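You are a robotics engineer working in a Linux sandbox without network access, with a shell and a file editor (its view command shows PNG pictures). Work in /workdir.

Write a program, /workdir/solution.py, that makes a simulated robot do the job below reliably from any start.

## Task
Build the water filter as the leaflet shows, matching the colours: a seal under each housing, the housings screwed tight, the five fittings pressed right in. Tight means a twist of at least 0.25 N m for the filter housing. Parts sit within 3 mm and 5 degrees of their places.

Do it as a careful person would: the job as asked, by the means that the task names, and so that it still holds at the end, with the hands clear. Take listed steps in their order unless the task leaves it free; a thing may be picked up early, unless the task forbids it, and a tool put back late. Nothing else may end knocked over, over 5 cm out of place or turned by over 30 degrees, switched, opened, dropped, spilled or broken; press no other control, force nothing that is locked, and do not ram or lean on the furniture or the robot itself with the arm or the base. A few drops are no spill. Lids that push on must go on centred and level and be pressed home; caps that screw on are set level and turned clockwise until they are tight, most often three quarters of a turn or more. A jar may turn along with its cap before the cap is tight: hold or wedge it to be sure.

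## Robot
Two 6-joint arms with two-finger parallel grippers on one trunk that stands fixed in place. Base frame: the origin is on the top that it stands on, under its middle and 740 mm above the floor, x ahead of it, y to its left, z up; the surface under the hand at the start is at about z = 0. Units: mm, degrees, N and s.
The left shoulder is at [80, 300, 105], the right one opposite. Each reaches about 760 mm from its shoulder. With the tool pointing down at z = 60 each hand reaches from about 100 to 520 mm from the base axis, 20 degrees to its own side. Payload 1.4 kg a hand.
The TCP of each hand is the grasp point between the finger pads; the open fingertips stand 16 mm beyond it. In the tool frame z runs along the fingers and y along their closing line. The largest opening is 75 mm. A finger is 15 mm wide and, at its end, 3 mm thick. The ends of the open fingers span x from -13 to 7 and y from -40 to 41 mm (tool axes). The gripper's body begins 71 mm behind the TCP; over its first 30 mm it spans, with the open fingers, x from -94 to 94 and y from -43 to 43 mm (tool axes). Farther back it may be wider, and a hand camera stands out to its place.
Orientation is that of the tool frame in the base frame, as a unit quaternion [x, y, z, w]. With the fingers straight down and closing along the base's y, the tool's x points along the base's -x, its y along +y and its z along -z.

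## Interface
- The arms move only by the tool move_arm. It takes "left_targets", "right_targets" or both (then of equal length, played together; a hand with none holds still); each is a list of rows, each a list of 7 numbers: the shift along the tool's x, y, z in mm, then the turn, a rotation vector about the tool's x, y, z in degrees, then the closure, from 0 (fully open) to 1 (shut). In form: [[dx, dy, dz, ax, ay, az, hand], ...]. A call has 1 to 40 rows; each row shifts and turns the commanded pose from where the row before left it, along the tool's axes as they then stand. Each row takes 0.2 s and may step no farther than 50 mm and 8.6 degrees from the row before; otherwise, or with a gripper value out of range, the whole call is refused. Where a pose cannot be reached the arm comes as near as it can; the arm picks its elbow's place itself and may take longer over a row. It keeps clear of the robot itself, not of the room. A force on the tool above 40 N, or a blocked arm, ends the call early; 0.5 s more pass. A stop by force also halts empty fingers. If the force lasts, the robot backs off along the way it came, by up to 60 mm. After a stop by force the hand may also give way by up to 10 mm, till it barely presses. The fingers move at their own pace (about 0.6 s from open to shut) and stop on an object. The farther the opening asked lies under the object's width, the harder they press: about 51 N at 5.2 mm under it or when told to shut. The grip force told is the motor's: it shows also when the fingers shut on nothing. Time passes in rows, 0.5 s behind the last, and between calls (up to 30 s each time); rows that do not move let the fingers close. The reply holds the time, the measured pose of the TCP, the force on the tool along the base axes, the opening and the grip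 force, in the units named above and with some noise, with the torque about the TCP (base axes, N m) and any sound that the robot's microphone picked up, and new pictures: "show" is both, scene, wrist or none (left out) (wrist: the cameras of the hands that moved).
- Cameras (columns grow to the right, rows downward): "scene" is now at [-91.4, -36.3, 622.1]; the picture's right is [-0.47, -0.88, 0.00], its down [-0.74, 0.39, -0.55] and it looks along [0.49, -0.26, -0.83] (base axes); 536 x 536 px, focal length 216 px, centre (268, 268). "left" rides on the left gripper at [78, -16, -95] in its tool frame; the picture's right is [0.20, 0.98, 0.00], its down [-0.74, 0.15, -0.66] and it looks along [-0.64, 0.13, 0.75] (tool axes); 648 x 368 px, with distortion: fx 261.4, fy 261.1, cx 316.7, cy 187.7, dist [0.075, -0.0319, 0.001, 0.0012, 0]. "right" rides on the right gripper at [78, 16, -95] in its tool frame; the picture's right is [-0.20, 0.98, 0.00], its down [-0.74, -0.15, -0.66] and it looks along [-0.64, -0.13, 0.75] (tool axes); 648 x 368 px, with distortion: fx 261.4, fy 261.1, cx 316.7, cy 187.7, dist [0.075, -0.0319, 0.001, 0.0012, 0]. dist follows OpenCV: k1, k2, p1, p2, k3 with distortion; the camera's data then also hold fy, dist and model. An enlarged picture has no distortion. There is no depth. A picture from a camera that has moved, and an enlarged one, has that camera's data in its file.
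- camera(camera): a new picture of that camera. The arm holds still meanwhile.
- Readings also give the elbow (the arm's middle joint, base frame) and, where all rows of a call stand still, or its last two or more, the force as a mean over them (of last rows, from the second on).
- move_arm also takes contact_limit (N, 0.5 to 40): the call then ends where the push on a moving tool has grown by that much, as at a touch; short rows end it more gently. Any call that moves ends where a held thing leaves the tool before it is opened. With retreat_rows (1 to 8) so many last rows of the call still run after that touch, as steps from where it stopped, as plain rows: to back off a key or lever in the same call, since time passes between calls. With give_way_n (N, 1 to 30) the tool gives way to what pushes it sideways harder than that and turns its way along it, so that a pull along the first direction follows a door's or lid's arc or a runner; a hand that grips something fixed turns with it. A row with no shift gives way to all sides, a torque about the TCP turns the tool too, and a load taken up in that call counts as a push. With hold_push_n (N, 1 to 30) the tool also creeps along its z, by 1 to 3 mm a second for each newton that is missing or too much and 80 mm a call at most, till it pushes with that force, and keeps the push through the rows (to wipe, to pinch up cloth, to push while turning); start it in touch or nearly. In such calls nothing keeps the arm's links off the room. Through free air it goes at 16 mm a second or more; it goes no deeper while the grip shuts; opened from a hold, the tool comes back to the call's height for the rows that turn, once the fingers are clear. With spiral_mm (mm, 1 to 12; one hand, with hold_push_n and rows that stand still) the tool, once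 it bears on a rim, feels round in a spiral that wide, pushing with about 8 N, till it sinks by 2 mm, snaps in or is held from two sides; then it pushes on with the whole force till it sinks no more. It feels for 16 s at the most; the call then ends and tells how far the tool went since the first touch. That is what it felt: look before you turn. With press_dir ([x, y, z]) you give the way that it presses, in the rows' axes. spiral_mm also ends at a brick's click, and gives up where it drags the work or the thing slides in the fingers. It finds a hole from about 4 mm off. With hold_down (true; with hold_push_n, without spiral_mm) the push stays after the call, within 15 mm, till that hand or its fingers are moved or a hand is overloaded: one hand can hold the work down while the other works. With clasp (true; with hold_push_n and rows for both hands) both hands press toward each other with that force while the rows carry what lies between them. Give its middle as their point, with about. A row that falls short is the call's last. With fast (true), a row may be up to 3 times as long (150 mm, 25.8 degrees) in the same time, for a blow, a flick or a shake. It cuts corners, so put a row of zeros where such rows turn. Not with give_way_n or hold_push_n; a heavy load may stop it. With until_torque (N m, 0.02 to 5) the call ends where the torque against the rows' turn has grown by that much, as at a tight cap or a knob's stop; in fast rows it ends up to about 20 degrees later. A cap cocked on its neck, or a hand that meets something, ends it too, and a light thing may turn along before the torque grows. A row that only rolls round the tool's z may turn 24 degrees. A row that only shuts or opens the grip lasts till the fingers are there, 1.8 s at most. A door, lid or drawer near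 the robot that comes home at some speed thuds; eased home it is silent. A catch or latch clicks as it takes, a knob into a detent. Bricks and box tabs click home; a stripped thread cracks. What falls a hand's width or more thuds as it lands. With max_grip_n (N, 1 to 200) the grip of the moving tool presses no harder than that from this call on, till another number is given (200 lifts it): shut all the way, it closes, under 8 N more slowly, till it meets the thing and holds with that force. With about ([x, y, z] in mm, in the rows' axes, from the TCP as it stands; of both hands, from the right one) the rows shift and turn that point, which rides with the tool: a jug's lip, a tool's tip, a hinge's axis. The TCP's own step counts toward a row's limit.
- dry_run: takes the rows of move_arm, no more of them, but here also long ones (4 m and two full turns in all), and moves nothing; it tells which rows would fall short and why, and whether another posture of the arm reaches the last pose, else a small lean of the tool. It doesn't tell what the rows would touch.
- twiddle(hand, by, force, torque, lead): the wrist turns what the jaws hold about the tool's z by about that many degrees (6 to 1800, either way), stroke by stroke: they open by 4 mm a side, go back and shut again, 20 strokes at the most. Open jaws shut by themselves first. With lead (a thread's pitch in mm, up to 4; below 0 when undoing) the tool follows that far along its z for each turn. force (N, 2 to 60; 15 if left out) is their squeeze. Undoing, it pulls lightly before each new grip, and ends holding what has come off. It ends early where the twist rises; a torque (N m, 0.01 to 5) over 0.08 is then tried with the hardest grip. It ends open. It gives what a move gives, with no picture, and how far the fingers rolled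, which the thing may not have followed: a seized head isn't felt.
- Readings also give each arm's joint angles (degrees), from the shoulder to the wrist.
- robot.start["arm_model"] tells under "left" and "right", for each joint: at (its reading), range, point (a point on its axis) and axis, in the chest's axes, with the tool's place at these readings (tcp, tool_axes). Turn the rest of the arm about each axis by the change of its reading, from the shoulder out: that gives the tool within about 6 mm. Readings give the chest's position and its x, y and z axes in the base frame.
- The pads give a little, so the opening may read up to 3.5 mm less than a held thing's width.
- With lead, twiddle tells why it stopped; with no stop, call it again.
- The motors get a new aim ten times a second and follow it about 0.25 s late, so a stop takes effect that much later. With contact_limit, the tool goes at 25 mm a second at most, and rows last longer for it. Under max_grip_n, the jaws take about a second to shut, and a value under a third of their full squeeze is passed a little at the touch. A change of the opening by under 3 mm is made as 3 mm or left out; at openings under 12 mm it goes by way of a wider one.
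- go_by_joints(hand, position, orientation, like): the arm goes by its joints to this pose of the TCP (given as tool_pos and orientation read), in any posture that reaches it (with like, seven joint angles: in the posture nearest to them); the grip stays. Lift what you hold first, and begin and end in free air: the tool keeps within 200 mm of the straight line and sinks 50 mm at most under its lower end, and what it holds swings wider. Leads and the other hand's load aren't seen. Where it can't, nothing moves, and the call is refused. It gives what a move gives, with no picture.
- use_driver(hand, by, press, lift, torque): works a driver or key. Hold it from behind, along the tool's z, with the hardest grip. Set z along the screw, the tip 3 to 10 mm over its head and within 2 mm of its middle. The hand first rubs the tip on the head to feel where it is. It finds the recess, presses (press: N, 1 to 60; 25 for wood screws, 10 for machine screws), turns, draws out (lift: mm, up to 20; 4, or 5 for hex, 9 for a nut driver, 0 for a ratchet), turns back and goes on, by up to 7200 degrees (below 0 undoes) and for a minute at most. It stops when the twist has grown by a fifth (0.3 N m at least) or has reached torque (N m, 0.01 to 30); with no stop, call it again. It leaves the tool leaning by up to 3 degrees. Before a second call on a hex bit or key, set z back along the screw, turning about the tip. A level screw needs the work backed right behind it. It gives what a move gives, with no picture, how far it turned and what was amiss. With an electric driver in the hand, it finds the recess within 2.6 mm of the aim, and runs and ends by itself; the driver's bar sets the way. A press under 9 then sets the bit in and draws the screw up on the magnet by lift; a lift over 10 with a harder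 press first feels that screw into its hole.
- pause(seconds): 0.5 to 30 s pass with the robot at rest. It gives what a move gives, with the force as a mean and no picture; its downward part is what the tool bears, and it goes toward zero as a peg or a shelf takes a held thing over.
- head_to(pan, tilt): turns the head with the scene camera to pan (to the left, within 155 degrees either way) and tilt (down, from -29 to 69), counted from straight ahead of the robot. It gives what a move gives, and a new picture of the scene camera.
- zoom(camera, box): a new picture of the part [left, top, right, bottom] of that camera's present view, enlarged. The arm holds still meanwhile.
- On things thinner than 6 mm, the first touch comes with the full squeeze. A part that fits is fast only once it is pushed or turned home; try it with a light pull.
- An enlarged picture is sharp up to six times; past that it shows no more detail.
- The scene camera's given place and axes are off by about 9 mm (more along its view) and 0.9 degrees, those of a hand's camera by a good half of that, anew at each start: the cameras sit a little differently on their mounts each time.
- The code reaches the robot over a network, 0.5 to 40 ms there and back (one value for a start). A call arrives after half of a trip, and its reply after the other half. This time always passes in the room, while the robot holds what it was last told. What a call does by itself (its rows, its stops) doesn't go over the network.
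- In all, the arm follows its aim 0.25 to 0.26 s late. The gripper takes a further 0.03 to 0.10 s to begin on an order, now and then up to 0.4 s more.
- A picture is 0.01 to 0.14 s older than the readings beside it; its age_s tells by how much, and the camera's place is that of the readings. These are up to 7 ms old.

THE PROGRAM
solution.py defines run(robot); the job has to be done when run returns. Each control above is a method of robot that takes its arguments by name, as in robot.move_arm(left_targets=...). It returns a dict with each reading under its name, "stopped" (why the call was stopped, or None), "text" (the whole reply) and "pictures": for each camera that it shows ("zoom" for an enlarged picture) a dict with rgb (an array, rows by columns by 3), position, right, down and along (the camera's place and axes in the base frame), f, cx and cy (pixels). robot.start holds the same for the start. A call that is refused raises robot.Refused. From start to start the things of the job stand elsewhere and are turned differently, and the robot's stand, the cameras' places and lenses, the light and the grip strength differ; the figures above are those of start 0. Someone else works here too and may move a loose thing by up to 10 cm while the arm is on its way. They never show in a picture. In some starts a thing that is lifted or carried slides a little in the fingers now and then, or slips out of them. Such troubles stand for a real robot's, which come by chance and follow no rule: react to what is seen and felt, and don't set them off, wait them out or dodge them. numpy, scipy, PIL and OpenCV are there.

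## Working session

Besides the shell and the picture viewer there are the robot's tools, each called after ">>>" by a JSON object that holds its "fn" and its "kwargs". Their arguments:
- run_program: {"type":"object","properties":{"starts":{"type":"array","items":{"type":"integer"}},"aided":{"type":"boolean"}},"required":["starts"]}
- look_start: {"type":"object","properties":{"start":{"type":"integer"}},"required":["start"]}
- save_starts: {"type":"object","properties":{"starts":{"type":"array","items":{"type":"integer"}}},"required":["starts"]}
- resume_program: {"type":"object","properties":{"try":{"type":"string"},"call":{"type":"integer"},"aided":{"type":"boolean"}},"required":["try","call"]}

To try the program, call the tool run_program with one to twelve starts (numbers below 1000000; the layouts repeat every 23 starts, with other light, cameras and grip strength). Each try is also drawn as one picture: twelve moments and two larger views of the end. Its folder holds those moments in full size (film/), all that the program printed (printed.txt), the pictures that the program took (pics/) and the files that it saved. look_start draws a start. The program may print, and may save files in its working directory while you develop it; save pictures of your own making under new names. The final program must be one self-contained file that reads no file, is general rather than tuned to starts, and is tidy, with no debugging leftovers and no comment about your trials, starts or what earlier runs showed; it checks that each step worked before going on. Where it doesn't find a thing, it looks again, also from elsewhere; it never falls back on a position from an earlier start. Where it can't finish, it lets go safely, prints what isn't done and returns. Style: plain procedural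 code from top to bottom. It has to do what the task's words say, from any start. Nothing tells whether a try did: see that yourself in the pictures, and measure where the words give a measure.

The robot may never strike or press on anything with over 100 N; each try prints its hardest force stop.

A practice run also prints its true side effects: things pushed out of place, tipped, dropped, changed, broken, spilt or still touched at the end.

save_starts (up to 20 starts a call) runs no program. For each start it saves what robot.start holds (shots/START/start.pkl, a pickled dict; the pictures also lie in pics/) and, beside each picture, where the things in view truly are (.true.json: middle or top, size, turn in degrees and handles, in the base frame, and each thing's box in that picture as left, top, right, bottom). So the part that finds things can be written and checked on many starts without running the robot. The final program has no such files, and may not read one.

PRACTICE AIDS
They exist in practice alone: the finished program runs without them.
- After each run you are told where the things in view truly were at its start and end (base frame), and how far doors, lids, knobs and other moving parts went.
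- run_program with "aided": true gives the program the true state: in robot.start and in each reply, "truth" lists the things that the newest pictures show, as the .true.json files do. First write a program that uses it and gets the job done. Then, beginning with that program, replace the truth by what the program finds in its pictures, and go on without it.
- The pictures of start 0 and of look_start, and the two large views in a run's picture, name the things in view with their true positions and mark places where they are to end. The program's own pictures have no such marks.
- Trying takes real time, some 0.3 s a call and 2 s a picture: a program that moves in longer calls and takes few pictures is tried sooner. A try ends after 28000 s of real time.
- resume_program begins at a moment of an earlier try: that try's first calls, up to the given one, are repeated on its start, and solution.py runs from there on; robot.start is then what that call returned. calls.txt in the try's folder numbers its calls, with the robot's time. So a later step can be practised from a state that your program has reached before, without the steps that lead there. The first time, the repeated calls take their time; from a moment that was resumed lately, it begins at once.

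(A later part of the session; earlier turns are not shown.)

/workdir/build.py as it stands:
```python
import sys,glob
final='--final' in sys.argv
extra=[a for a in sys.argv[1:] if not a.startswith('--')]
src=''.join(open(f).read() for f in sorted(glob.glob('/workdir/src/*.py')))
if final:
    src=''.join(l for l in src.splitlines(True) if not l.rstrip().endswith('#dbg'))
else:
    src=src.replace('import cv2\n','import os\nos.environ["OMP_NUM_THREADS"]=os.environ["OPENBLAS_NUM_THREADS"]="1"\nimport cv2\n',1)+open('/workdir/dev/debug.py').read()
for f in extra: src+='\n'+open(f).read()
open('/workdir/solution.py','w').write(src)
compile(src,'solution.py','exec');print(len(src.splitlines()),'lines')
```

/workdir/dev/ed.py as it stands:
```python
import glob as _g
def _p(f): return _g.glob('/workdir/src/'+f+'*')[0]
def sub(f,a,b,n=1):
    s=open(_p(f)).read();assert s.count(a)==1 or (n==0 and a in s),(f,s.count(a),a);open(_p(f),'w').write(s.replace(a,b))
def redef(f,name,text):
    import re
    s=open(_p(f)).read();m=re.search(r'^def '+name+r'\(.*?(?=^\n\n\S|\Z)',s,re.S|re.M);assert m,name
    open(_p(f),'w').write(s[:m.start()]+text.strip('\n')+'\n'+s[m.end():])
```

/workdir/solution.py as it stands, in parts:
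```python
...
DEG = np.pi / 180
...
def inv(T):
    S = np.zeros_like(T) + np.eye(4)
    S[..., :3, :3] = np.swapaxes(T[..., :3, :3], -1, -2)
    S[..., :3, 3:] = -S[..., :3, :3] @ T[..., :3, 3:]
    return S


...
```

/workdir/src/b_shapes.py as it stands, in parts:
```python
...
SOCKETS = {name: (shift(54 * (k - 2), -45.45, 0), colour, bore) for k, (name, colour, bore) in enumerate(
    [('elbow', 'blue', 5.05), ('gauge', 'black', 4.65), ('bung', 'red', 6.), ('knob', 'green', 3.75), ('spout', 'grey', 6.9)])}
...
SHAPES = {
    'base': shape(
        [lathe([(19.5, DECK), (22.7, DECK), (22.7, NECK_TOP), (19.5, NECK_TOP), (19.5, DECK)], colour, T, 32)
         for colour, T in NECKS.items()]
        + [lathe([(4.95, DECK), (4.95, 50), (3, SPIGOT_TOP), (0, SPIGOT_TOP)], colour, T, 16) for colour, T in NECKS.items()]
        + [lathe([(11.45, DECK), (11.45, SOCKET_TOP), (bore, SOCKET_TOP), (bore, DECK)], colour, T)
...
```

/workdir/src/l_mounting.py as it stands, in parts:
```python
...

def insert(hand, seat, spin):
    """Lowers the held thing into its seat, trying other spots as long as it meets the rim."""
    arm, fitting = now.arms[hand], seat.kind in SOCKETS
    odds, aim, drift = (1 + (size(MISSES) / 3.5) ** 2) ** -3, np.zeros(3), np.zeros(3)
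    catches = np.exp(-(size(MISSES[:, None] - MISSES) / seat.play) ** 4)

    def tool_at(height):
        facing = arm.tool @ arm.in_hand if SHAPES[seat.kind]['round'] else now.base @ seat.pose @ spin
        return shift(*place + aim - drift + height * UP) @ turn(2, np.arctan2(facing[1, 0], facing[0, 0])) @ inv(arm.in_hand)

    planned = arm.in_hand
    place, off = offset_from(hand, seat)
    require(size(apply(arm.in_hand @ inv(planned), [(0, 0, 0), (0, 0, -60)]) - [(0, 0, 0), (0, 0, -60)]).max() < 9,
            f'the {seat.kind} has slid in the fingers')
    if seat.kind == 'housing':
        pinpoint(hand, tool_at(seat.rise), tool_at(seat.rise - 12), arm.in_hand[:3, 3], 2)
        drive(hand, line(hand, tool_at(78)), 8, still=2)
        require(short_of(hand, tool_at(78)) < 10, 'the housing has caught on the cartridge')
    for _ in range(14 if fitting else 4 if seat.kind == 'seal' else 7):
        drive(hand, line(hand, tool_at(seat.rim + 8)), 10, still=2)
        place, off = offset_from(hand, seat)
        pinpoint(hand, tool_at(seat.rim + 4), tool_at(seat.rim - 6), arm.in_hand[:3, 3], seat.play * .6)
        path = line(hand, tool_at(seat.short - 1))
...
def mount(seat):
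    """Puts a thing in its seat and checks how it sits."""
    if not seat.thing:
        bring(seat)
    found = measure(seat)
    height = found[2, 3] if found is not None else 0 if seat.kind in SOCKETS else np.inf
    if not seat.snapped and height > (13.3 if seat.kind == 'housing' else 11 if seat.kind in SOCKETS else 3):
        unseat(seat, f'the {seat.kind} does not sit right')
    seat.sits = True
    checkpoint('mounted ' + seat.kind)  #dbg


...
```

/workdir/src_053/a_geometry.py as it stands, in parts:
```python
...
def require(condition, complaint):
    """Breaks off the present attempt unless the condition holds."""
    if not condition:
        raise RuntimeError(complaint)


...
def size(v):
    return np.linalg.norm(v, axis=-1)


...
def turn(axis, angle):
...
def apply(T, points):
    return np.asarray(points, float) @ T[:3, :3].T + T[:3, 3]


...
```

```bash
cd /workdir && cat src/f_motion.py
```

```text
# ---------------------------------------------------------------- moving the soft arms

FRICTION = np.radians([.3, .6, .5, .65, .45, .4])  # how far each joint stays behind its aim
STIFFNESS = np.array([80, 80, 80, 10, 10, 10.])  # N m for each radian
# How the true joints differ from their readings: offset, bending under load and play; then the camera's own error.
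MODEL = np.r_[np.zeros(6), np.radians([0, .06, .08, .45, .7, .7, -.1, -.05, 0, 0, -.04, -.04]), np.zeros(6)]
MODEL_SPREAD = np.r_[np.radians([2] * 6 + [.01, .08, .1, .3, .3, .4] + [.08] * 6), 3, 3, 3, np.radians([.4] * 3)]


def pose_of(reply, hand):
    T = shift(*reply[hand + '_tool_pos'])
    T[:3, :3] = Rotation.from_quat(reply[hand + '_orientation']).as_matrix()
    return T


def misreading(hand, q, way, model):
    return model[..., :6] + model[..., 6:12] * gravity_load(hand, q) + model[..., 12:18] * way


def spring(hand, q, point):
    """How far each joint's aim has to lie beyond q for each newton of downward push at a point."""
    return -jacobian(hand, q, point)[..., 2] / STIFFNESS


def take_readings(reply):
    for hand, arm in now.arms.items():
        if hand + '_tool_pos' in reply:
            read = inverse(hand, pose_of(reply, hand))[0]
            arm.went = np.where(abs(read - arm.read) > .2 * DEG, arm.way, arm.went)
            arm.read, arm.q = read, read + misreading(hand, read, arm.went, arm.model)
            arm.tool, arm.opening = forward(hand, arm.q), reply[hand + '_opening']
            arm.force, arm.torque = np.array(reply[hand + '_ft_force']), np.array(reply[hand + '_wrist_torque'])


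def order(name, **args):
    reply = getattr(now.robot, name)(**args)
    now.log.append((name, args, {k: v for k, v in reply.items() if k != 'pictures'}))  #dbg
    take_readings(reply)
    return reply


def wake(robot):
    vars(now).update(robot=robot, arms={}, things=[], hints=[], fields=[], seats=[], failures=[], tints={}, wall=-900, stale=False,
                     goal=('right', np.eye(4)))
    now.log, now.notes = [], []  #dbg
    for hand in SIDE:
        T = pose_of(robot.start, hand)
        pictures = robot.start['pictures']
        raw = pictures[hand] if hand in pictures else robot.camera(camera=hand)['pictures'][hand]
        q, eye = inverse(hand, T)[0], inv(T) @ camera_pose(raw)
        now.arms[hand] = SimpleNamespace(read=q, aim=q, sag=np.zeros(6), way=np.zeros(6), went=np.zeros(6), closure=0.,
                                         model=MODEL, told_eye=eye, eye=eye, held=None, in_hand=None, lost=False)
    take_readings(robot.start)


def rows_for(hand, aims, pace):
    """Rows that take the commanded pose through the aims, about pace mm at a time, starting and ending gently."""
    fine = [now.arms[hand].aim]
    for aim in aims:
        fine += list(between(fine[-1], aim, pace))
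    fine = np.array(fine)
    steps = np.unique(np.r_[np.arange(len(fine)), np.array([.35, len(fine) - 1.35])[:2 * (pace > 15)]])
    poses = forward(hand, np.stack([np.interp(steps, np.arange(len(fine)), joint) for joint in fine.T], -1))
    rows = []
    for a, b in zip(poses, poses[1:]):
        step = untwist(inv(a) @ b)
        count = int(max(size(step[:3]) / 48, size(step[3:]) / (8.3 * DEG))) + 1
        for k in range(count):
            rows.append([*step[:3] @ twist(step * k / count)[:3, :3] / count, *step[3:] / DEG / count])
    return rows


def send(hand, rows, **options):
    """Plays rows and gives the reply. After a stop the commanded poses are no longer known and are taken from the readings."""
    closure = now.arms[hand].closure
    for k in range(0, len(rows), 40):
        reply = order('move_arm', **{hand + '_targets': [[*map(float, row), closure] for row in rows[k:k + 40]]}, **options)
        print('STOP', len(now.log), reply['text'][-400:-150] if not reply['stopped'] else '', now.arms[hand].force, now.arms[hand].aim / DEG, (now.arms[hand].aim - now.arms[hand].read) / DEG) if reply['stopped'] or 'out of reach' in reply['text'] else 0  #dbg
        if reply['stopped']:
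            for arm in now.arms.values():
                arm.aim, arm.lost = arm.read, True
            require(False, f"the {hand} arm was {reply['stopped'].split(';')[0]}")
        if 'out of reach' in reply['text']:
            now.arms[hand].aim, now.arms[hand].lost = now.arms[hand].read, True
            resync(hand)
            require(False, f'the {hand} arm could not reach a place')
    return reply


def resync(hand):
    """Gives the arm, in free air, a commanded pose that is known exactly."""
    arm = now.arms[hand]
    T = forward(hand, arm.read)
    try:
        order('go_by_joints', hand=hand, position=T[:3, 3].tolist(), orientation=Rotation.from_matrix(T[:3, :3]).as_quat().tolist())
    except now.robot.Refused:
        return
    arm.aim, arm.sag, arm.lost = inverse(hand, T)[0], np.zeros(6), False


def drive(hand, postures, pace=40, press=0, still=1, **options):
    """Takes the true arm through the postures, with its sag and friction allowed for, pushing down with press newtons."""
    arm, aims = now.arms[hand], []
    point = (0, 0, 12) if arm.held is None else arm.in_hand[:3, 3]
    for before, q, force in zip([arm.q, *postures], postures, np.broadcast_to(press, len(postures))):
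        arm.way = np.where(abs(q - before) > .12 * DEG, np.sign(q - before), arm.way)
        push = force * spring(hand, q, apply(forward(hand, q), point))
        aim = q - misreading(hand, q, arm.way, arm.model) + arm.sag + FRICTION * arm.way + push
        aims.append(np.clip(aim, LOW + DEG, HIGH - DEG))
    rows = rows_for(hand, aims, pace) + [[0] * 6] * still
    arm.aim = aims[-1]
    return send(hand, rows, **options)


def short_of(hand, goal):
    return size(now.arms[hand].tool[:3, 3] - goal[:3, 3])


def learn_sag(hand, q, gain):
    """Adds what the arm is short of q to its allowance for sag; False where it is held up by something."""
    arm = now.arms[hand]
    free = short_of(hand, forward(hand, q)) < 9 and size(arm.force) < 9
    if free:
        arm.sag = np.clip(arm.sag + gain * (q - arm.q), -1.2 * DEG, 1.2 * DEG)
    return free


def pinpoint(hand, goal, onward, point, tolerance):
    """Brings a point of the tool closely to its place, with each joint last moving as it will on the way onward."""
    arm = now.arms[hand]
    q, further = inverse(hand, np.array([goal, onward]))[0]
    way = np.where(abs(further - q) > .15 * DEG, np.sign(further - q), np.where(arm.way, arm.way, 1))
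    run_up = q - way * np.radians([.8, .8, .8, 1.2, 1.2, 1.2]) - (further - q) * 6 / size(onward[:3, 3] - goal[:3, 3])
    for _ in range(4):
        drive(hand, [run_up, (run_up + q) / 2, q], 9, still=2)
        miss = size((apply(arm.tool, point) - apply(goal, point)) * [1, 1, .4])
        if not learn_sag(hand, q, .7) or miss < tolerance:
            break


def line(hand, goal):
    """The postures along a straight move of the tool."""
    start = now.arms[hand].tool
    move = untwist(inv(start) @ goal)
    count = int(max(size(move[:3]), size(move[3:]) * 200) / 6) + 1
    q, room = inverse(hand, start @ twist(np.linspace(0, 1, count + 1)[1:, None] * move))
    require(room.min() > -4 * DEG, 'a place is out of reach')
    return q


def carried(hand):
    """The balls of the hand as it is now, with points on what it holds."""
    arm = now.arms[hand]
    balls = hand_balls(hand, max(arm.opening, 75 * (1 - arm.closure)))
    if arm.held is None:
        return balls
    points = apply(arm.in_hand, SHAPES[arm.held.kind]['dots'])
    return np.r_[balls, np.c_[points, np.ones(len(points))]]


def grip(hand, opening, force=200):
    now.arms[hand].closure = float(np.clip(1 - opening / 75, 0, 1))
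    send(hand, [[0] * 6], max_grip_n=force)


def withdraw(hand):
    """Goes gently back and up till the hand is in free air."""
    arm = now.arms[hand]
    path = way_out(hand, arm.q, carried(hand), obstacles(hand))
    if len(path) > 1:
        drive(hand, path[1:], 12)
    if arm.lost:
        resync(hand)


def travel(hand, goal, opening=None):
    """Goes to a posture round all obstacles, with the other arm parked; the fingers change their opening once they are clear."""
    arm = now.arms[hand]
    if goal is not PARK:
        park(other_hand(hand))
        now.goal = hand, forward(hand, goal)
    reopen = opening is not None and abs(opening - 75 * (1 - arm.closure)) > 2
    if arm.lost or reopen:
        withdraw(hand)
    if reopen:
        grip(hand, opening)
    arm.sag = arm.sag / 2
    path = route(hand, arm.q, goal, carried(hand), obstacles(hand))
    require(path is not None, 'there is no clear way')
    drive(hand, path)
    if size((arm.q - goal) * SWEEP) > 11 and size(arm.force) < 7:
        print('  drift', len(now.log), (arm.q - goal) / DEG)  #dbg
        resync(hand)
        drive(hand, [goal], 12)
    arm.lost = short_of(hand, forward(hand, goal)) > 14
    print('  travel', len(now.log), f'{short_of(hand, forward(hand, goal)):.1f}', arm.force) if short_of(hand, forward(hand, goal)) > 7 else 0  #dbg
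    require(not arm.lost, f'the {hand} hand did not get to its place')


def park(hand):
    if size(now.arms[hand].q - PARK) > .15:
        travel(hand, PARK)


def look(hand):
    """A picture from the hand's camera, with the fingers entered as hiding what lies behind them."""
    arm = now.arms[hand]
    raw = order('camera', camera=hand)['pictures'][hand]
    p = picture(raw, hand)
    p['pose'] = arm.tool @ arm.eye
    faces = apply(inv(arm.eye), hand_faces(arm.opening))
    p['screens'].append(screen(p, faces))
    for uv in pixel(p, faces[faces[..., 2].min(1) > 5]):
        cv2.fillConvexPoly(p['known'], np.round(uv).astype(np.int32), 1)
    p['known'] &= p['label'] == COLOURS.index('black')
    now.notes.append(('look', hand, len(now.log), p['pose'], arm.eye, arm.opening, arm.held and arm.held.kind, arm.in_hand, dict(raw, rgb=0)))  #dbg
    return p
```

```bash
cd /workdir && for s in 64 69; do echo "=== $s"; grep -v '^  turn' runs/053_start$s/trace.txt | grep -B12 -A3 'Setback\|^STOP' | cut -c1-170 | head -90; done
```

```text
=== 64
  seen 531 housing 0.64 0.93 [227.6 146.3  32.9] [ -6.7 -24.3   4.5] [-1.   0.3  0. ] 4.5
  ends 531 0.36 mouth [227.6 146.3  28.3]
PLAN 532 housing 6.4 right [227.6 146.3  28.3]   [-0.9  0.  -0.5] [43.3  0.  25. ] [  0   0 -63]
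  drift 535 [ 0.2 -1.4  1.9 -1.5 -0.6  0.4]
  seen 538 housing 0.93 0.94 [225.3 146.9  33.8] [-2.3  0.6  5.5] [ 1.  -0.3 -0. ] 5.4
  at 540 [ 1.1  0.6 -2.3] [ 0.7 -0.3  1.2]
  grip 541 54.9 56 [ 1.5  0.7 -0.7] [ 0.4 -0.1  2.7]
  held 543 0.75 [ 1.4 -1.2  0.9] 1.2 54.9
SEAT 543 housing 6.3 135
== 543 held housing cpu 100 t 1102
  held 545 0.72 [ 0.1 -0.2 -0.2] 0.4 54.9
  off 545 base 0.00 [0. 0. 0.] [ -3.    1.2 101.5] [ 1.4 -0.5] [-0.2 -2.2  0.9]
Setback: the housing has slid in the fingers
   at 545 ['insert']
  held 546 0.70 [-0.1  0.4  0.2] 0.1 54.9
Setback: the housing has to be brought in anew
   at 547 ['complete', 'mount', 'bring']
  held 548 0.82 [-0.  -0.1  0.1] 0.2 54.9
SEAT 549 housing 8.3 135
== 549 held housing cpu 101 t 1113
  held 551 0.72 [-0.1  0.3  0.1] 0.1 54.9
  off 551 base 0.00 [0. 0. 0.] [ -2.7  -0.3 102.5] [1.1 0. ] [-0.3 -2.6 -1. ]
Setback: the housing has slid in the fingers
   at 551 ['insert']
  held 552 0.70 [-0.1  0.1  0.2] 0.3 54.9
Setback: the housing has to be brought in anew
   at 553 ['complete', 'mount', 'bring']
  held 554 0.82 [ 0.1 -0.2 -0.1] 0.3 54.9
  LAY 555 17.6 [162.  -69.7   0. ] [0. 0. 1.]
--
  held 979 0.63 [-0.2 -1.1  0.4] 0.2 29.1
  seen 983 knob 0.41 0.51 [143.6 110.6  26.5] [-20.3   3.2   5.7] [-0. -0. -1.] 7.5
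  seen 985 knob 0.39 0.50 [142.8 111.5  26.1] [-21.1   4.1   5.3] [-0. -0. -1.] 7.1
  found 996 knob 0.69 [145.3 111.2  19.2] [-0.  0. -1.]
PLAN 996 knob 41.4 left [145.3 111.2  19.2] relay odd [-0.6  0.   0.8] [ 10.3  -0.3 -13.5] [  0   0 -40]
  seen 999 knob 0.82 0.87 [145.1 111.7  22.2] [-0.3  0.4  2.9] [-0.  0. -1.] 3.2
  at 1001 [-0.1 -0.3  0.7] [0.1 0.  1. ]
  grip 1002 28.6 29.690619 [0.5 0.4 1.5] [1.3 1.  1.4]
  held 1004 0.66 [-0.3  0.4  0.4] 2.0 28.6
  LAY 1004 19.5 [178.8 162.4  23. ] [-0.2 -0.9 -0.2]
  held 1006 0.48 [ 0.1 -0.1 -0.1] 0.7 28.6
  seen 1010 knob 0.69 0.81 [169.4 151.6  16.3] [-4.7  7.  -2. ] [-0.3 -0.9  0. ] 1.3
Setback: the knob cannot be brought to its place
   at 1010 ['complete', 'mount', 'bring']
PLAN 1012 knob 8.4 right [169.4 151.6  15. ]   [ 0.6  0.  -0.8] [-18.    0.   32.4] [  0   0 -33]
  seen 1016 knob 0.87 0.93 [166.3 149.3  20.4] [-3.2 -2.3  5.4] [-0.4 -0.9  0. ] 5.4
=== 69
  held 340 0.68 [ 0.1 -0.1 -0. ] 0.2 54.4
  seen 344 housing 0.91 0.94 [252.  -50.8  28.2] [-1.6  1.  -0.2] [-0.9  0.4  0. ] -0.2
PLAN 345 housing 1.8 right [252.  -50.8  28.4]   [ 0.9  0.  -0.5] [-77.9   0.   45. ] [  0   0 -58]
  seen 349 housing 0.61 0.76 [255.5 -48.3  28.3] [ 3.6  2.6 -0.1] [-0.9  0.4  0. ] -0.1
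  ends 349 0.06 bottom [255.5 -48.3  28.4]
  at 352 [-0.7 -0.6 -1.6] [-1.2  1.6  0.9]
  grip 353 54.6 56 [-0.1  0.1 -0.4] [-1.8  0.6  2.6]
  held 355 0.55 [-2.4 -0.2  2.5] 11.8 54.6
SEAT 355 housing 6.1 240
== 355 held housing cpu 72 t 702
  held 357 0.57 [ 2.  -0.  -4.1] 10.2 54.6
  off 357 base 0.90 [ 1.3  1.3 -1.4] [-20.7  10.6 113.9] [ 8.5 -7.1] [ 0.7  1.8 -0.1]
Setback: the housing has slid in the fingers
   at 357 ['insert']
  held 358 0.54 [ 0.2  0.2 -0.3] 1.0 54.6
Setback: the housing has to be brought in anew
   at 359 ['complete', 'mount', 'bring']
  held 360 0.50 [ 0.3 -0.2 -0.2] 0.4 54.6
SEAT 361 housing 1.9 255
--
  drift 628 [ 0.9  0.1 -1.5  0.7 -1.7 -0. ]
  drift 632 [ 0.   0.4 -1.6  1.3 -0.1  0.2]
  seen 635 bung 1.08 0.99 [ 291.1 -121.5    8.8] [-4.1 -5.3 -1.2] [ 0.7  0.7 -0. ] -1.2
  at 637 [-0.7 -0.  -0.3] [0.3 1.4 0.4]
  grip 638 19.3 20.5 [-0.9  0.1 -0.2] [-0.9  2.   0.9]
  held 640 0.88 [ 0.1  0.1 -0.7] 0.2 19.3
SEAT 640 bung 11.5 30
== 640 held bung cpu 122 t 1273
  held 642 0.84 [-0.1 -0.1  0.1] 0.2 19.3
  off 642 base 0.73 [ 2.2 -2.3  0.2] [-2.6  1.8 28.4] [0.  0.1] [-0.9  3.3  0.1]
  held 644 0.85 [ 0.2 -0.1 -0.2] 0.1 19.3
  off 644 base 0.74 [ 2.5 -2.4  0.4] [-2.6  0.8 23.3] [ 0.1 -0.2] [-0.2  5.6 -0.1]
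STOP 649  [ 1.2 -0.8  0. ] [-77.5  53.5 -20.1  13.7  14.5 -10.1] [ 0.1  5.5  2.7 10.1 -2.4 -0.3]
Setback: the left arm was stopped in row 19 (left hand): the arm was blocked
   at 649 ['insert', 'drive', 'send']
  held 650 0.48 [-0.3  0.2 -0. ] 0.5 19.3
  measured 653 0.83 base 0.51 [ 0.  -0.2  5.4  0.1  0.2 32.2] True
--
  held 912 0.28 [-1.4 -1.   0.4] 8.4 31.1
  seen 916 knob 0.77 0.92 [ 151.1 -118.1   16.1] [ 1.1 -3.3  4.2] [-0.   0.9  0.5] 4.5
PLAN 917 knob 8.9 right [ 151.1 -118.1   11.7]   [-0.8  0.  -0.6] [21.4  0.  25. ] [  0   0 -38]
  seen 919 knob 0.80 0.98 [ 150.9 -116.7    8.6] [-0.2  1.4 -3. ] [-0.   0.9  0.5] -3.0
  at 922 [-2.   0.1 -5.4] [-2.3  4.2  9.2]
  grip 923 29.0 28 [-1.8  1.6 -4.5] [-2.4  3.5  8. ]
  held 925 0.73 [-0.8  0.1 -2.6] 0.5 29.0
SEAT 925 knob 8.6 30
== 925 held knob cpu 203 t 1939
  drift 926 [ 1.2 -0.9  0.9  0.3 -0.9  1.1]
  held 929 0.90 [ 0.4  1.5 -0.6] 0.2 29.0
  off 929 base 0.62 [ 1.6 -0.5  2.7] [-4.1  0.7 22.5] [ 0.3 -0.1] [-1.4  0.7 -2. ]
Setback: the knob has slid in the fingers
   at 929 ['insert']
  held 930 0.90 [ 0.3  0.  -0.4] 0.2 29.0
Setback: the knob has to be brought in anew
   at 931 ['complete', 'mount', 'bring']
  held 932 0.88 [ 0.1  0.  -0.1] 0.1 29.0
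SEAT 933 knob 11.7 15
```

```bash
cd /workdir && cat src/i_grasps.py
```

```text
# ---------------------------------------------------------------- choosing how to hold a thing

SPINS = turn(2, np.arange(24) * 15 * DEG)
LIFT = 25
RELAY_COST, HANGING_COST = 3.5, 30
TIGHTEST = np.array([-4, -2, -9, 3])  # the least gaps, and room at the joints, that are considered at all


def own_gap(kind, tools, balls):
    centres = balls[:, :3] @ np.swapaxes(tools[..., :3, :3], -1, -2) + tools[..., None, :3, 3]
    return np.min([(distance(solid, centres) - balls[:, 3]).min(-1) for solid in SHAPES[kind]['solids']], 0)


def ways_off(kind, G, width, opening, cost):
    """A grip with each way in which the hand can come off the thing: straight back, or sideways if that is shorter."""
    found, steps = [], np.arange(20, 105, 5)[:, None]
    for way in ((0, 0, -1), (-.94, 0, -.34), (.94, 0, -.34)):
        clear = own_gap(kind, G @ shift(*(steps * way).T), hand_balls('right', width / 2)) > 3
        far = steps[clear.argmax() if clear.any() else -1] + 8
        if not found or far < size(found[0].back) - 10 and own_gap(kind, G @ shift(*far * way / 2), hand_balls('right', opening)) > 3:
            found.append(SimpleNamespace(tool=G, width=width, opening=opening, cost=cost + .5 * bool(found), back=far * way, odd=False))
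        if size(found[0].back) < 55:
            break
    return found


def all_grasps(kind, grips):
    """The grips in which the open hand is clear of the thing and only the fingertips touch it when they close."""
    def fits(G, width, opening):
        backs = hand_balls('right', width)
        return own_gap(kind, G, hand_balls('right', min(opening + 3, 75))) > 3.5 and own_gap(kind, G, backs[backs[:, 2] < -15]) > -1

    return np.array([grasp for G, width, opening, cost in grips if kind == 'seal' or fits(G, width, opening)
                     for grasp in ways_off(kind, G, width, opening, cost)])


GRASPS = {kind: all_grasps(kind, m['grips']) for kind, m in SHAPES.items() if m['grips']}


def hands():
    return [hand for hand, arm in now.arms.items() if arm.usable]


def lowest(tools, balls):
    return (tools[..., 2, :3] @ balls[:, :3].T + tools[..., 2, 3:] - balls[:, 3]).min(-1)


def rate(hand, tools, backs, balls, rise, solids, slack=0):
    """What it costs to have the tool at these poses, to rise from there and to back off; inf where it cannot.

    With slack, poses that fail by less than that many mm or degrees get a cost too.
    """
    cost, heights = np.full(len(tools), np.inf), lowest(tools, balls)
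    ok = np.nonzero(heights > -1)[0]
    if len(ok):
        ok = ok[inverse(hand, tools[ok])[1] > (3 - slack) * DEG]
    if not len(ok):
        return cost
    tools, backs = tools[ok], backs[ok]
    poses = [tools] + [tools @ shift(*backs.T * part) for part in (1, .5) if backs.any()]
    q, room = inverse(hand, np.stack(poses + [raised(tools, rise / part) for part in (1, 2) if rise > 50 * (part - 1)]))
    gap = np.c_[np.full((len(ok), 3), 99.), room.min(0) / DEG]
    for postures in q:
        left = (gap > TIGHTEST - slack).all(1)
        if left.any():
            gap[left, :3] = np.minimum(gap[left, :3], clearance(hand, postures[left], balls, solids))
    view = np.arcsin(tools[:, 2, :3] @ unit(now.arms[hand].eye[:3, 3])) / DEG
    tips, rest, _, room = gap.T
    short = np.c_[(9 - tips) / 4, (1 - tips) * 1.5, (18 - rest) / 5, 4 - rest, (14 - room) / 8, 4 - room, (36 - view) / 20,
                  (1 - heights[ok]) * 1.5]
    cost[ok] = np.where((gap > TIGHTEST - slack).all(1), (np.maximum(short, 0) ** 2).sum(1), np.inf)
    for T in (T for who, T in now.failures if who == hand):
        askew = 3 - (tools[:, :3, :3] * T[:3, :3]).sum((1, 2))
        cost[ok] += 3 * np.exp(-(size(tools[:, :3, 3] - T[:3, 3]) / 150) ** 2 - askew / (20 * DEG) ** 2)
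    return cost


def rate_holds(hand, thing, poses, grasps, rise, spare=99, slack=0):
    """The cost of holding a thing at each of the poses by each of the grasps (the last axis)."""
    cost, solids = np.full(poses.shape[:-2] + (len(grasps),), np.inf), obstacles(hand, [thing])
    openings = np.array([min(grasp.width + spare, grasp.opening) for grasp in grasps])
    for opening in np.unique(openings):
        some, balls = np.nonzero(openings == opening)[0], hand_balls(hand, opening)
        tools = poses[..., None, :, :] @ np.array([grasps[k].tool for k in some])
        backs = np.resize([grasps[k].back for k in some], tools.shape[:-2] + (3,))
        balls = balls[balls[:, 2] < 8] if thing.kind == 'seal' and not grasps[some[0]].odd else balls
        cost[..., some] = rate(hand, tools.reshape(-1, 4, 4), backs.reshape(-1, 3), balls, rise, solids, slack).reshape(tools.shape[:-2])
    return cost


def spun(kind, poses):
    """The poses, each turned about the thing's axis in all the ways that make no difference."""
    return poses[..., None, :, :] @ (SPINS if SHAPES[kind]['round'] else SPINS[:1])


def rate_picks(hand, thing, poses, grasps, slack=0):
    return rate_holds(hand, thing, spun(thing.kind, poses), grasps, LIFT, slack=slack) + [grasp.cost for grasp in grasps]


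def headroom(grasp):
    """How far the shut fingers stay above the socket's rim when a fitting is home."""
    balls = hand_balls('right', grasp.width)
    centres = apply(grasp.tool, balls[:, :3])
    return (centres[:, 2] - balls[:, 3] - 15)[size(centres[:, :2]) - balls[:, 3] < 12].min(initial=9)


def rate_pushes(hand, poses, grasps, force=36):
    """The cost of pushing on a fitting at each of the poses by each of the grasps; over 20 where it is of no use."""
    q = inverse(hand, poses[..., None, :, :] @ np.array([grasp.tool for grasp in grasps]))[0]
    beyond = force * spring(hand, q, poses[..., None, :3, 3])
    ahead = size((forward(hand, q + beyond) - forward(hand, q))[..., :3, 3])
    refused = (leeway(hand, q + beyond) < 8) | (inverse(hand, forward(hand, q + beyond))[1] < 0) | (ahead > 140)
    low = np.maximum(min(force, 36) / 4 - 5 - np.array([headroom(grasp) for grasp in grasps]), 0)
    return (size(beyond[..., 3:]) / (14 * DEG)) ** 2 + (ahead / 120) ** 2 + (low / 1.5) ** 2 + 20 * refused


def rate_view(kind, camera):
    """What it costs that a camera at this pose from a held thing misses the seat under it, or cannot tell how it tilts."""
    _, down, along = apply(inv(camera), (0, 0, -10))
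    head_on = {'housing': 55 - size(camera[:2, 3]), 'spout': (36 if camera[1, 3] > 0 else 50) - abs(camera[0, 3])}.get(kind, 0)
    return min(max(-down / max(along, 1) - .4, 0) / .1, 5) ** 2 + (max(head_on, 0) / 12) ** 2


def rate_seats(hand, thing, seat, grasps):
    """The cost of each spin (rows) and grasp at the seat; a thing that is not round has to be turned right afterwards."""
    m, poses = SHAPES[thing.kind], raised(now.base @ seat.pose, seat.short) @ SPINS
    cost = rate_holds(hand, thing, poses, grasps, seat.rise - seat.short, 9)
    if thing.kind in SOCKETS:
        cost += np.minimum(rate_pushes(hand, poses, grasps) / 2, 5) + rate_pushes(hand, poses, grasps, seat.push)
    cost += [rate_view(thing.kind, grasp.tool @ now.arms[hand].eye) for grasp in grasps]
    if not m['round']:
        top = m['dots'][m['dots'][:, 2] > 24]
        gap = gaps(np.swapaxes(poses[:, :3, :3] @ top.T, 1, 2) + poses[:, None, :3, 3], np.ones(len(top)), obstacles(hand, [thing]))
        angle = abs(untwist(SPINS)[:, 5])
        cost += np.where(gap.min(1) > 6, 2.5 * (angle > 0) + angle, np.inf)[:, None]
    return cost


def cheapest(cost, count):
    order = np.argsort(cost)[:count]
    return order[np.isfinite(cost[order])]


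def widest(kind):
    """The largest opening with which the fingers take a thing by one of its parts only."""
    return {'seal': 24, 'spout': 39}.get(kind, 75)


def straddled(kind, local, margin):
    """The leftmost and rightmost of a thing's points that lie between the fingers, taken as larger by a margin."""
    local = local.astype('f')
    points = SHAPES[kind]['fine'].astype('f') @ np.swapaxes(local[:, :3, :3], 1, 2) + local[:, None, :3, 3]
    x, y, z = np.moveaxis(points, -1, 0)
    inside = (x < 7 + margin) & (x > np.interp(z, FINGER_Z, FINGER_BACK) - margin) & (z < 16 + 1.5 * margin) & (abs(y) < widest(kind) / 2 + 10)
    heights = [np.where(inside, side * y, -99) for side in (-1, 1)]
    weights = [np.exp((height - height.max(1, keepdims=True)) / .7) for height in heights]
    return [np.einsum('ij,ijk->ik', weight, points) / weight.sum(1)[:, None] * inside.any(1)[:, None] for weight in weights]


def odd_grasps(hand, thing):
    """Grasps at any angle, on any part of a thing, that get it out of a narrow place; found by trying and improving."""
    kind, solids, pose = thing.kind, obstacles(hand, [thing]), thing.pose
    points = apply(pose, SHAPES[kind]['fine'])
    count, back = min(5000, 2400000 // len(points)), np.array([0, 0, -40])
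    yaw, roll, pitch = RNG.uniform(-1, 1, (3, count)) * np.radians([[180], [40], [65]])
    tools = (shift(*(RNG.choice(points, count) + RNG.normal(0, 3, (count, 3))).T)
             @ turn(2, yaw) @ turn(0, roll) @ turn(1, np.pi + pitch) @ shift(0, 0, -11))
    usual = (spun(kind, pose)[:, None] @ [grasp.tool for grasp in GRASPS[kind]]).reshape(-1, 4, 4)
    tools = np.r_[tools, RNG.permutation(usual[usual[:, 2, 2] < -.4])[:count // 2]]
    play = RNG.uniform(-1, 1, (len(tools), 2)) * [4, 3]  # of the opening and of the hand's place across the thing
    for spread in (.16, .13, .1, .08, .06, .05, .04, .03, .02, .015, 0):
        left, right = (end[:, 1] for end in straddled(kind, inv(tools) @ pose, 2))
        tools = tools @ shift(0, (left + right) / 2 + play[:, 1], 0)
        openings = np.clip((right - left + 14 + play[:, 0]) // 3 * 3, 15, widest(kind))
        cost = np.zeros(len(tools))
        for opening in np.unique(openings):
            some, balls = openings == opening, np.r_[hand_balls(hand, opening), BETWEEN]
            tools[some] = raised(tools[some], np.maximum(1 - lowest(tools[some], balls), 0))
            cost[some] = rate(hand, tools[some], np.resize(back, (some.sum(), 3)), balls, LIFT, solids, 400 * max(spread - .015, 0))
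        local = inv(tools) @ pose
        (left, right), (one, other) = (straddled(kind, local, margin) for margin in (2, -3.3))
        width, own = other[:, 1] - one[:, 1], 10
        for fault in (np.maximum(6 - openings / 2 - left[:, 1], 0) / 1.5, np.maximum(6 - openings / 2 + right[:, 1], 0) / 1.5,
                      (right[:, 1] - left[:, 1] - width) / .5, size((other - one)[:, ::2]) / np.maximum(width, 10) / .2,
                      (one + other)[:, 1] / 6, 2 * np.maximum((4 if kind == 'seal' else 8) - width, 0),
                      np.maximum(8 - own_gap(kind, inv(local), PALM), 0) / 2, size(local[:, :3] @ (*SHAPES[kind]['centre'], 1)) / 40):
            own = own + fault ** 2
        ranked = cheapest(cost + own, len(cost))
        _, first = np.unique(np.round(local[ranked, :3, :3] * 1.2).reshape(-1, 9), axis=0, return_index=True)
        best = ranked[np.union1d(np.arange(len(ranked))[:8], np.sort(first)[:20])].repeat(24)
        if not len(best):
            return []
        jog = RNG.normal(0, spread, (len(best), 8)) * [20, 0, 15, 1, 1.5, 2, 10, 8] * (np.arange(len(best)) % 24 > 0)[:, None]
        tools, play = tools[best] @ twist(jog[:, :6]), play[best] + jog[:, 6:]
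    return [SimpleNamespace(tool=inv(local[k]), width=width[k], opening=openings[k], cost=own[k], back=back, odd=True)
            for k in ranked[np.sort(first)[:5]] if own[k] < 70]


def free_places(thing, rest, count):
    """Poses in which a thing can rest like this on the table, with room all round."""
    m, poses = SHAPES[thing.kind], turn(2, RNG.uniform(0, 2 * np.pi, 12 * count)) @ rest
    poses[:, :2, 3] += RNG.uniform((110, -560), (560, 240), (12 * count, 2)) - poses[:, :2, :3] @ m['centre']
    dots = np.swapaxes(poses[:, :3, :3] @ m['dots'].T, 1, 2) + poses[:, None, :3, 3]
    return poses[gaps(dots, np.full(len(m['dots']), 6.), obstacles('right', [thing])).min(1) > ROOMY - 1][:count]


def hanging(kind, grasp):
    """The pose over the table from which a thing in this grasp best falls into a handy rest, after what that costs."""
    m, (roll, pitch) = SHAPES[kind], np.mgrid[-50:51:10, -50:51:10].reshape(2, -1) * DEG
    tools = turn(0, roll) @ turn(1, np.pi + pitch)
    poses = tools @ inv(grasp.tool)
    foot = (poses[:, 2, :3] @ m['corners'].T).min(1) + poses[:, 2, 3]
    drop = np.maximum(foot + 2 - lowest(tools, hand_balls('right', grasp.opening)), 0)
    askew = np.arccos(np.clip(spun(kind, m['rests'])[..., 2, :3] @ poses[:, 2, :3].T, -1, 1)).min(1)
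    cost = ((askew / (25 * DEG)) ** 2 + 6 * (np.arange(len(askew)) > 1)[:, None]).min(0) + (drop / 10) ** 2 + 2 * (roll ** 2 + pitch ** 2)
    return cost.min(), raised(poses, drop - foot)[cost.argmin()]


def plan_relay(thing, seat, options, enough, rests):
    """Of options (hand, grasps, their costs): the best way to lay a thing down where it can be taken to its seat."""
    grasps, best = GRASPS[thing.kind], None
    seats = {hand: rate_seats(hand, thing, seat, grasps).min(0) for hand in hands()}
    for batch in range(12):
        rest = rests[batch % len(rests)]
        above = [lowest(spun(thing.kind, rest) @ grasp.tool, hand_balls('right', grasp.opening)).max() > .5 for grasp in grasps]
        places = free_places(thing, rest, 70)
        there = [rate_holds(hand, thing, spun(thing.kind, raised(places, 2)), held, LIFT, 9) + cost for hand, held, cost in options]
        ok = cheapest(np.min([cost.min((1, 2)) for cost in there], 0), 40)
        onward = np.full(len(ok), 40.) + abs(places[ok, 1, 3] - now.base[1, 3]) / 50
        for hand, at_seat in seats.items():
            some = cheapest(np.where(above, at_seat + [grasp.cost for grasp in grasps] + 2 * RNG.random(len(grasps)), np.inf), 16)
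            if len(some) and len(ok):
                cost = rate_picks(hand, thing, places[ok], grasps[some]) + at_seat[some] + thing.trouble[hand]
                onward = np.minimum(onward, cost.min((1, 2)))
        for (hand, held, _), cost in zip(options, there):
            source = now.arms[hand].tool if thing.pose is None else thing.pose
            way = size(places[ok, :2, 3] - source[:2, 3])[:, None, None] / [80 if grasp.odd else 400 for grasp in held]
            total = cost[ok] + onward[:, None, None] + way + RELAY_COST * (1 + thing.relays) + 3 * (thing.kind in SOCKETS and rest[2, 2] > .9)
            if total.min(initial=np.inf) < (best.cost if best else np.inf):
                k, spin, g = np.unravel_index(total.argmin(), total.shape)
                best = SimpleNamespace(cost=total.min(), thing=thing, hand=hand, grasp=held[g], place=spun(thing.kind, places[ok[k]])[spin])
        if best and batch and best.cost < enough + RELAY_COST * thing.relays + min(cost.min() for cost in seats.values()) + batch / 2:
            break
    return best


def in_rack(thing):
    return thing.kind == 'spout' and thing.pose[2, 2] > .9 and bool(things_of('rack'))


def plan_fetch(things, seat):
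    """The best thing, hand and grasp for a seat, going there at once or by way of a place on the table."""
    grasps, plans, options = GRASPS[things[0].kind], [], {}
    seats = {hand: rate_seats(hand, things[0], seat, grasps).min(0) for hand in hands()}
    for k, thing in enumerate(things):
        picks = {hand: rate_picks(hand, thing, thing.pose, grasps).min(0) + thing.trouble[hand] for hand in hands()}
        cramped = min(cost.min() for cost in picks.values()) > 18 and not in_rack(thing)
        for hand, cost in picks.items():
            plans += [SimpleNamespace(cost=(cost + seats[hand])[g], thing=thing, hand=hand, grasp=grasps[g], place=None)
                      for g in cheapest(cost + seats[hand], 1)]
            some = np.r_[grasps[cheapest(cost + RNG.random(len(cost)), 14)], odd_grasps(hand, thing) if cramped else []]
            if len(some):
                options.setdefault(k, []).append((hand, some, rate_picks(hand, thing, thing.pose, some).min(0) + thing.trouble[hand]))
    for k, choice in options.items():
        least = min(cost.min() for _, _, cost in choice) + RELAY_COST + 2
        if all(plan.cost > least + RELAY_COST * things[k].relays + min(cost.min() for cost in seats.values()) for plan in plans):
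            plans += filter(None, [plan_relay(things[k], seat, choice, least, SHAPES[things[k].kind]['rests'][:2])])
            for hand, some, costs in choice:
                for grasp, cost in zip(some, costs):
                    more, place = hanging(things[k].kind, grasp)
                    plans += [SimpleNamespace(cost=cost + more + HANGING_COST + 2 * RELAY_COST * things[k].relays, thing=things[k], hand=hand, grasp=grasp, place=place)] * int(cost < np.inf)
    return min(plans, key=lambda plan: plan.cost, default=None)
```

```bash
cd /workdir && cat > /tmp/e1.py <<'E'
exec(open('/workdir/dev/ed.py').read())
sub('l', """    require(size(apply(arm.in_hand @ inv(planned), [(0, 0, 0), (0, 0, -60)]) - [(0, 0, 0), (0, 0, -60)]).max() < 9,
            f'the {seat.kind} has slid in the fingers')
""", """    require(slide(seat.kind, planned, arm.in_hand) < 9, f'the {seat.kind} has slid in the fingers')
""")
sub('l', """def insert(hand, seat, spin):""", """def slide(kind, before, after):
    \"\"\"How far the hand has to move to make up for a change of a thing's pose in it; a round thing's spin does not count.\"\"\"
    points, spins = np.array([(0, 0, 0), (0, 0, -60)]), turn(2, np.arange(-60, 61, 2) * DEG * SHAPES[kind]['round'])
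    return min(size(apply(after @ spin @ inv(before), points) - points).max() for spin in spins)


def insert(hand, seat, spin):""")
sub('l', """    if not seat.snapped and height > (13.3 if seat.kind == 'housing' else 11 if seat.kind in SOCKETS else 3):
""", """    if not seat.snapped and height > {'housing': 13.3, 'spout': 11}.get(seat.kind, 13 if seat.kind in SOCKETS else 3):
""")
E
python /tmp/e1.py; grep -v '^  turn' runs/053_start64/trace.txt | sed -n '/PLAN.*knob/,$p' | cut -c1-170 | head -75; grep -h measured runs/05[0-3]*/trace.txt | awk '{gsub(/\[/,"[ ");print $3, $9}' | awk '$1>.45 && $2>7{print int($2)}' | sort -n | uniq -c
```

```text
PLAN 914 knob 19.6 right [ 228.2 -450.    11.9]   [ 0.2  0.  -1. ] [-4.9  0.  38.6] [  0   0 -28]
  seen 917 knob 0.68 0.94 [ 225.8 -436.9   23.6] [-2.5 13.1 11.7] [-0.1 -0.6 -0.8] 1.6
PLAN 918 knob 43.5 right [ 225.8 -436.9   22.1] relay odd [0.4 0.1 0.9] [-6.3 -2.2 -9.7] [  0   0 -40]
  seen 920 knob 0.61 0.71 [ 225.8 -437.    23.6] [ 0.  -0.1  1.5] [-0.1 -0.5 -0.8] 1.4
  at 924 [-2.8 -1.4 -2.1] [-1.6  5.7  6.8]
  grip 925 28.6 29.758821 [-1.6 -0.2  0.1] [-1.7  3.8  5.6]
  held 927 0.50 [-0.3  1.   1. ] 7.6 28.6
  LAY 927 51.5 [ 146.3 -195.3   29.5] [ 0.  -0.9 -0.4]
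  held 929 0.69 [ 0.   0.1 -0.1] 1.0 28.6
  seen 933 knob 0.83 0.91 [ 143.3 -247.6   21.3] [ -3.1 -35.3   0.3] [-0.  0. -1.] 2.3
PLAN 934 knob 41.1 left [ 143.3 -247.6   19. ] relay odd [ 0.1 -0.5  0.9] [ 3.5 13.8 -1.2] [  0   0 -40]
  drift 935 [-2.1 -0.3  0.3 -0.3  2.4  0.2]
  seen 939 knob 0.82 0.90 [ 143.7 -248.3   21.2] [ 0.4 -0.8  2.2] [-0.  0. -1.] 2.2
  at 942 [-0.9 -0.1 -0. ] [-1.1  4.3 -0.2]
  grip 943 23.4 23.098742 [ 1.4  6.5 -2.1] [ 0.1 -0.9  1.3]
  held 945 0.47 [ 1.1 -2.8 -0.5] 9.6 23.4
  LAY 945 28.6 [166.4  -9.   13. ] [-0. -1.  0.]
  held 948 0.65 [ 1.  -3.   0.2] 8.0 23.4
  seen 952 knob 0.73 0.98 [166.5 -62.   19. ] [  0.8 -34.    6. ] [ 0.  0. -1.] 0.0
PLAN 953 knob 56.7 right [166.5 -62.   19. ] relay odd [-0.3 -0.1  0.9] [  1.8   1.6 -18. ] [  0   0 -40]
  seen 957 knob 0.65 0.71 [164.9 -63.4  23.7] [-1.6 -1.4  4.7] [-0.  0. -1.] 4.7
  at 959 [-0.3 -0.3 -0.2] [ 0.  -0.3  1.3]
  grip 960 29.1 29.763056 [ 0.6  0.  -0. ] [ 0.3 -1.1  2.4]
  held 962 0.38 [ 1.2 -0.5 -0.3] 2.0 29.1
  LAY 962 53.6 [158.  -77.9  30.2] [-0.1  0.9 -0.5]
  held 964 0.37 [ 0.  -0.1  0. ] 0.4 29.1
  seen 968 knob 0.87 0.93 [151.9 -25.1  22.2] [-4.8 36.4  1.3] [-0.  0. -1.] 3.2
PLAN 969 knob 63.8 right [151.9 -25.1  19. ] relay odd [0.3 0.  1. ] [-12.9  -0.1 -12.1] [  0   0 -40]
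  seen 971 knob 0.87 0.91 [150.7 -29.8  23.2] [-1.2 -4.7  4.2] [-0.  0. -1.] 4.2
  at 974 [ 0.3 -0.7  1.3] [-1.   0.2  0.3]
  grip 975 29.1 25.866903 [ 0.3 -0.7  1.3] [-2.1 -0.7  0.7]
  held 977 0.56 [-0.6 -2.6  0.3] 0.5 29.1
  LAY 977 60.6 [179.4 104.   31.2] [-0.8  0.2 -0.6]
  held 979 0.63 [-0.2 -1.1  0.4] 0.2 29.1
  seen 983 knob 0.41 0.51 [143.6 110.6  26.5] [-20.3   3.2   5.7] [-0. -0. -1.] 7.5
  seen 985 knob 0.39 0.50 [142.8 111.5  26.1] [-21.1   4.1   5.3] [-0. -0. -1.] 7.1
  found 996 knob 0.69 [145.3 111.2  19.2] [-0.  0. -1.]
PLAN 996 knob 41.4 left [145.3 111.2  19.2] relay odd [-0.6  0.   0.8] [ 10.3  -0.3 -13.5] [  0   0 -40]
  seen 999 knob 0.82 0.87 [145.1 111.7  22.2] [-0.3  0.4  2.9] [-0.  0. -1.] 3.2
  at 1001 [-0.1 -0.3  0.7] [0.1 0.  1. ]
  grip 1002 28.6 29.690619 [0.5 0.4 1.5] [1.3 1.  1.4]
  held 1004 0.66 [-0.3  0.4  0.4] 2.0 28.6
  LAY 1004 19.5 [178.8 162.4  23. ] [-0.2 -0.9 -0.2]
  held 1006 0.48 [ 0.1 -0.1 -0.1] 0.7 28.6
  seen 1010 knob 0.69 0.81 [169.4 151.6  16.3] [-4.7  7.  -2. ] [-0.3 -0.9  0. ] 1.3
Setback: the knob cannot be brought to its place
   at 1010 ['complete', 'mount', 'bring']
PLAN 1012 knob 8.4 right [169.4 151.6  15. ]   [ 0.6  0.  -0.8] [-18.    0.   32.4] [  0   0 -33]
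  seen 1016 knob 0.87 0.93 [166.3 149.3  20.4] [-3.2 -2.3  5.4] [-0.4 -0.9  0. ] 5.4
PLAN 1017 knob 9.5 right [166.3 149.3  14.9]   [ 0.8  0.  -0.6] [-21.4   0.   29. ] [  0   0 -33]
  seen 1019 knob 0.77 0.94 [164.4 148.2  21.1] [-1.8 -1.   6.1] [-0.3 -0.9  0. ] 6.1
  at 1021 [ 0.9 -0.   0.1] [ 0.2 -3.6  0.6]
  grip 1022 28.9 28 [-0.6  0.5  0.2] [-0.1 -2.4  1.1]
  held 1024 0.60 [-1.8 -0.6 -1. ] 0.2 28.9
SEAT 1024 knob 8.0 240
== 1024 held knob cpu 277 t 2210
  held 1026 0.73 [-0.2 -0.1  0.3] 0.2 28.6
  off 1026 base 0.65 [ 0.6 -0.7  0.9] [-1.5  0.2 26.9] [-0.3 -0.3] [-0.4  0.   1. ]
  held 1028 0.71 [-0.  -0.   0.1] 0.3 28.6
  off 1028 base 0.70 [ 0.9 -0.5  0.8] [-0.8 -1.2 23.6] [-0.4  0.1] [-1.2  0.1  1.9]
  held 1033 0.68 [-0.1 -0.1  0.1] 0.2 28.6
  off 1033 base 0.65 [ 0.3  2.3 -0.9] [ 0.5 -0.6  7.4] [-0.6  0.1] [-5.3  1.3 14.4]
  push 1034 16 False [ 4.1 -0.5 -3.7] [-4.5  1.  22.6]
  push 1035 20 False [ 3.3 -0.7 -3.5] [-4.1  1.4 24.3]
  push 1036 25 False [ 2.1 -1.1 -2.8] [-4.1  0.4 28.9]
  push 1037 30 False [ 0.9  0.3 -1.4] [-2.   0.5 32.5]
  push 1038 33 True [-2.  -0.5  1.4] [-3.7 -0.9 34.2]
  measured 1042 0.55 base 0.72 [  -0.1    0.1    1.8    0.8   -0.2 -118.3] True
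== 1042 mounted knob cpu 279 t 2248
== 1042 done knob cpu 279 t 2248
  measured 1043 0.00 base 0.00 [  0.   -0.   -0.    0.    0.  -40.6] False
  travel 1044 7.1 [0.2 2.1 0.4]
  measured 1046 0.89 base 0.85 [-0.  -0.   0.7  0.1  0.  -1.3] True
== 1046 done elbow cpu 281 t 2262
  measured 1047 0.00 base 0.00 [ -0.  -0.   0.  -0.   0. -38.] False
      4 8
      4 9
     25 10
      6 11
      2 12
```

```bash
cd /workdir && python build.py && rm -rf src_054 && cp -r src src_054
```

```text
2510 lines
```

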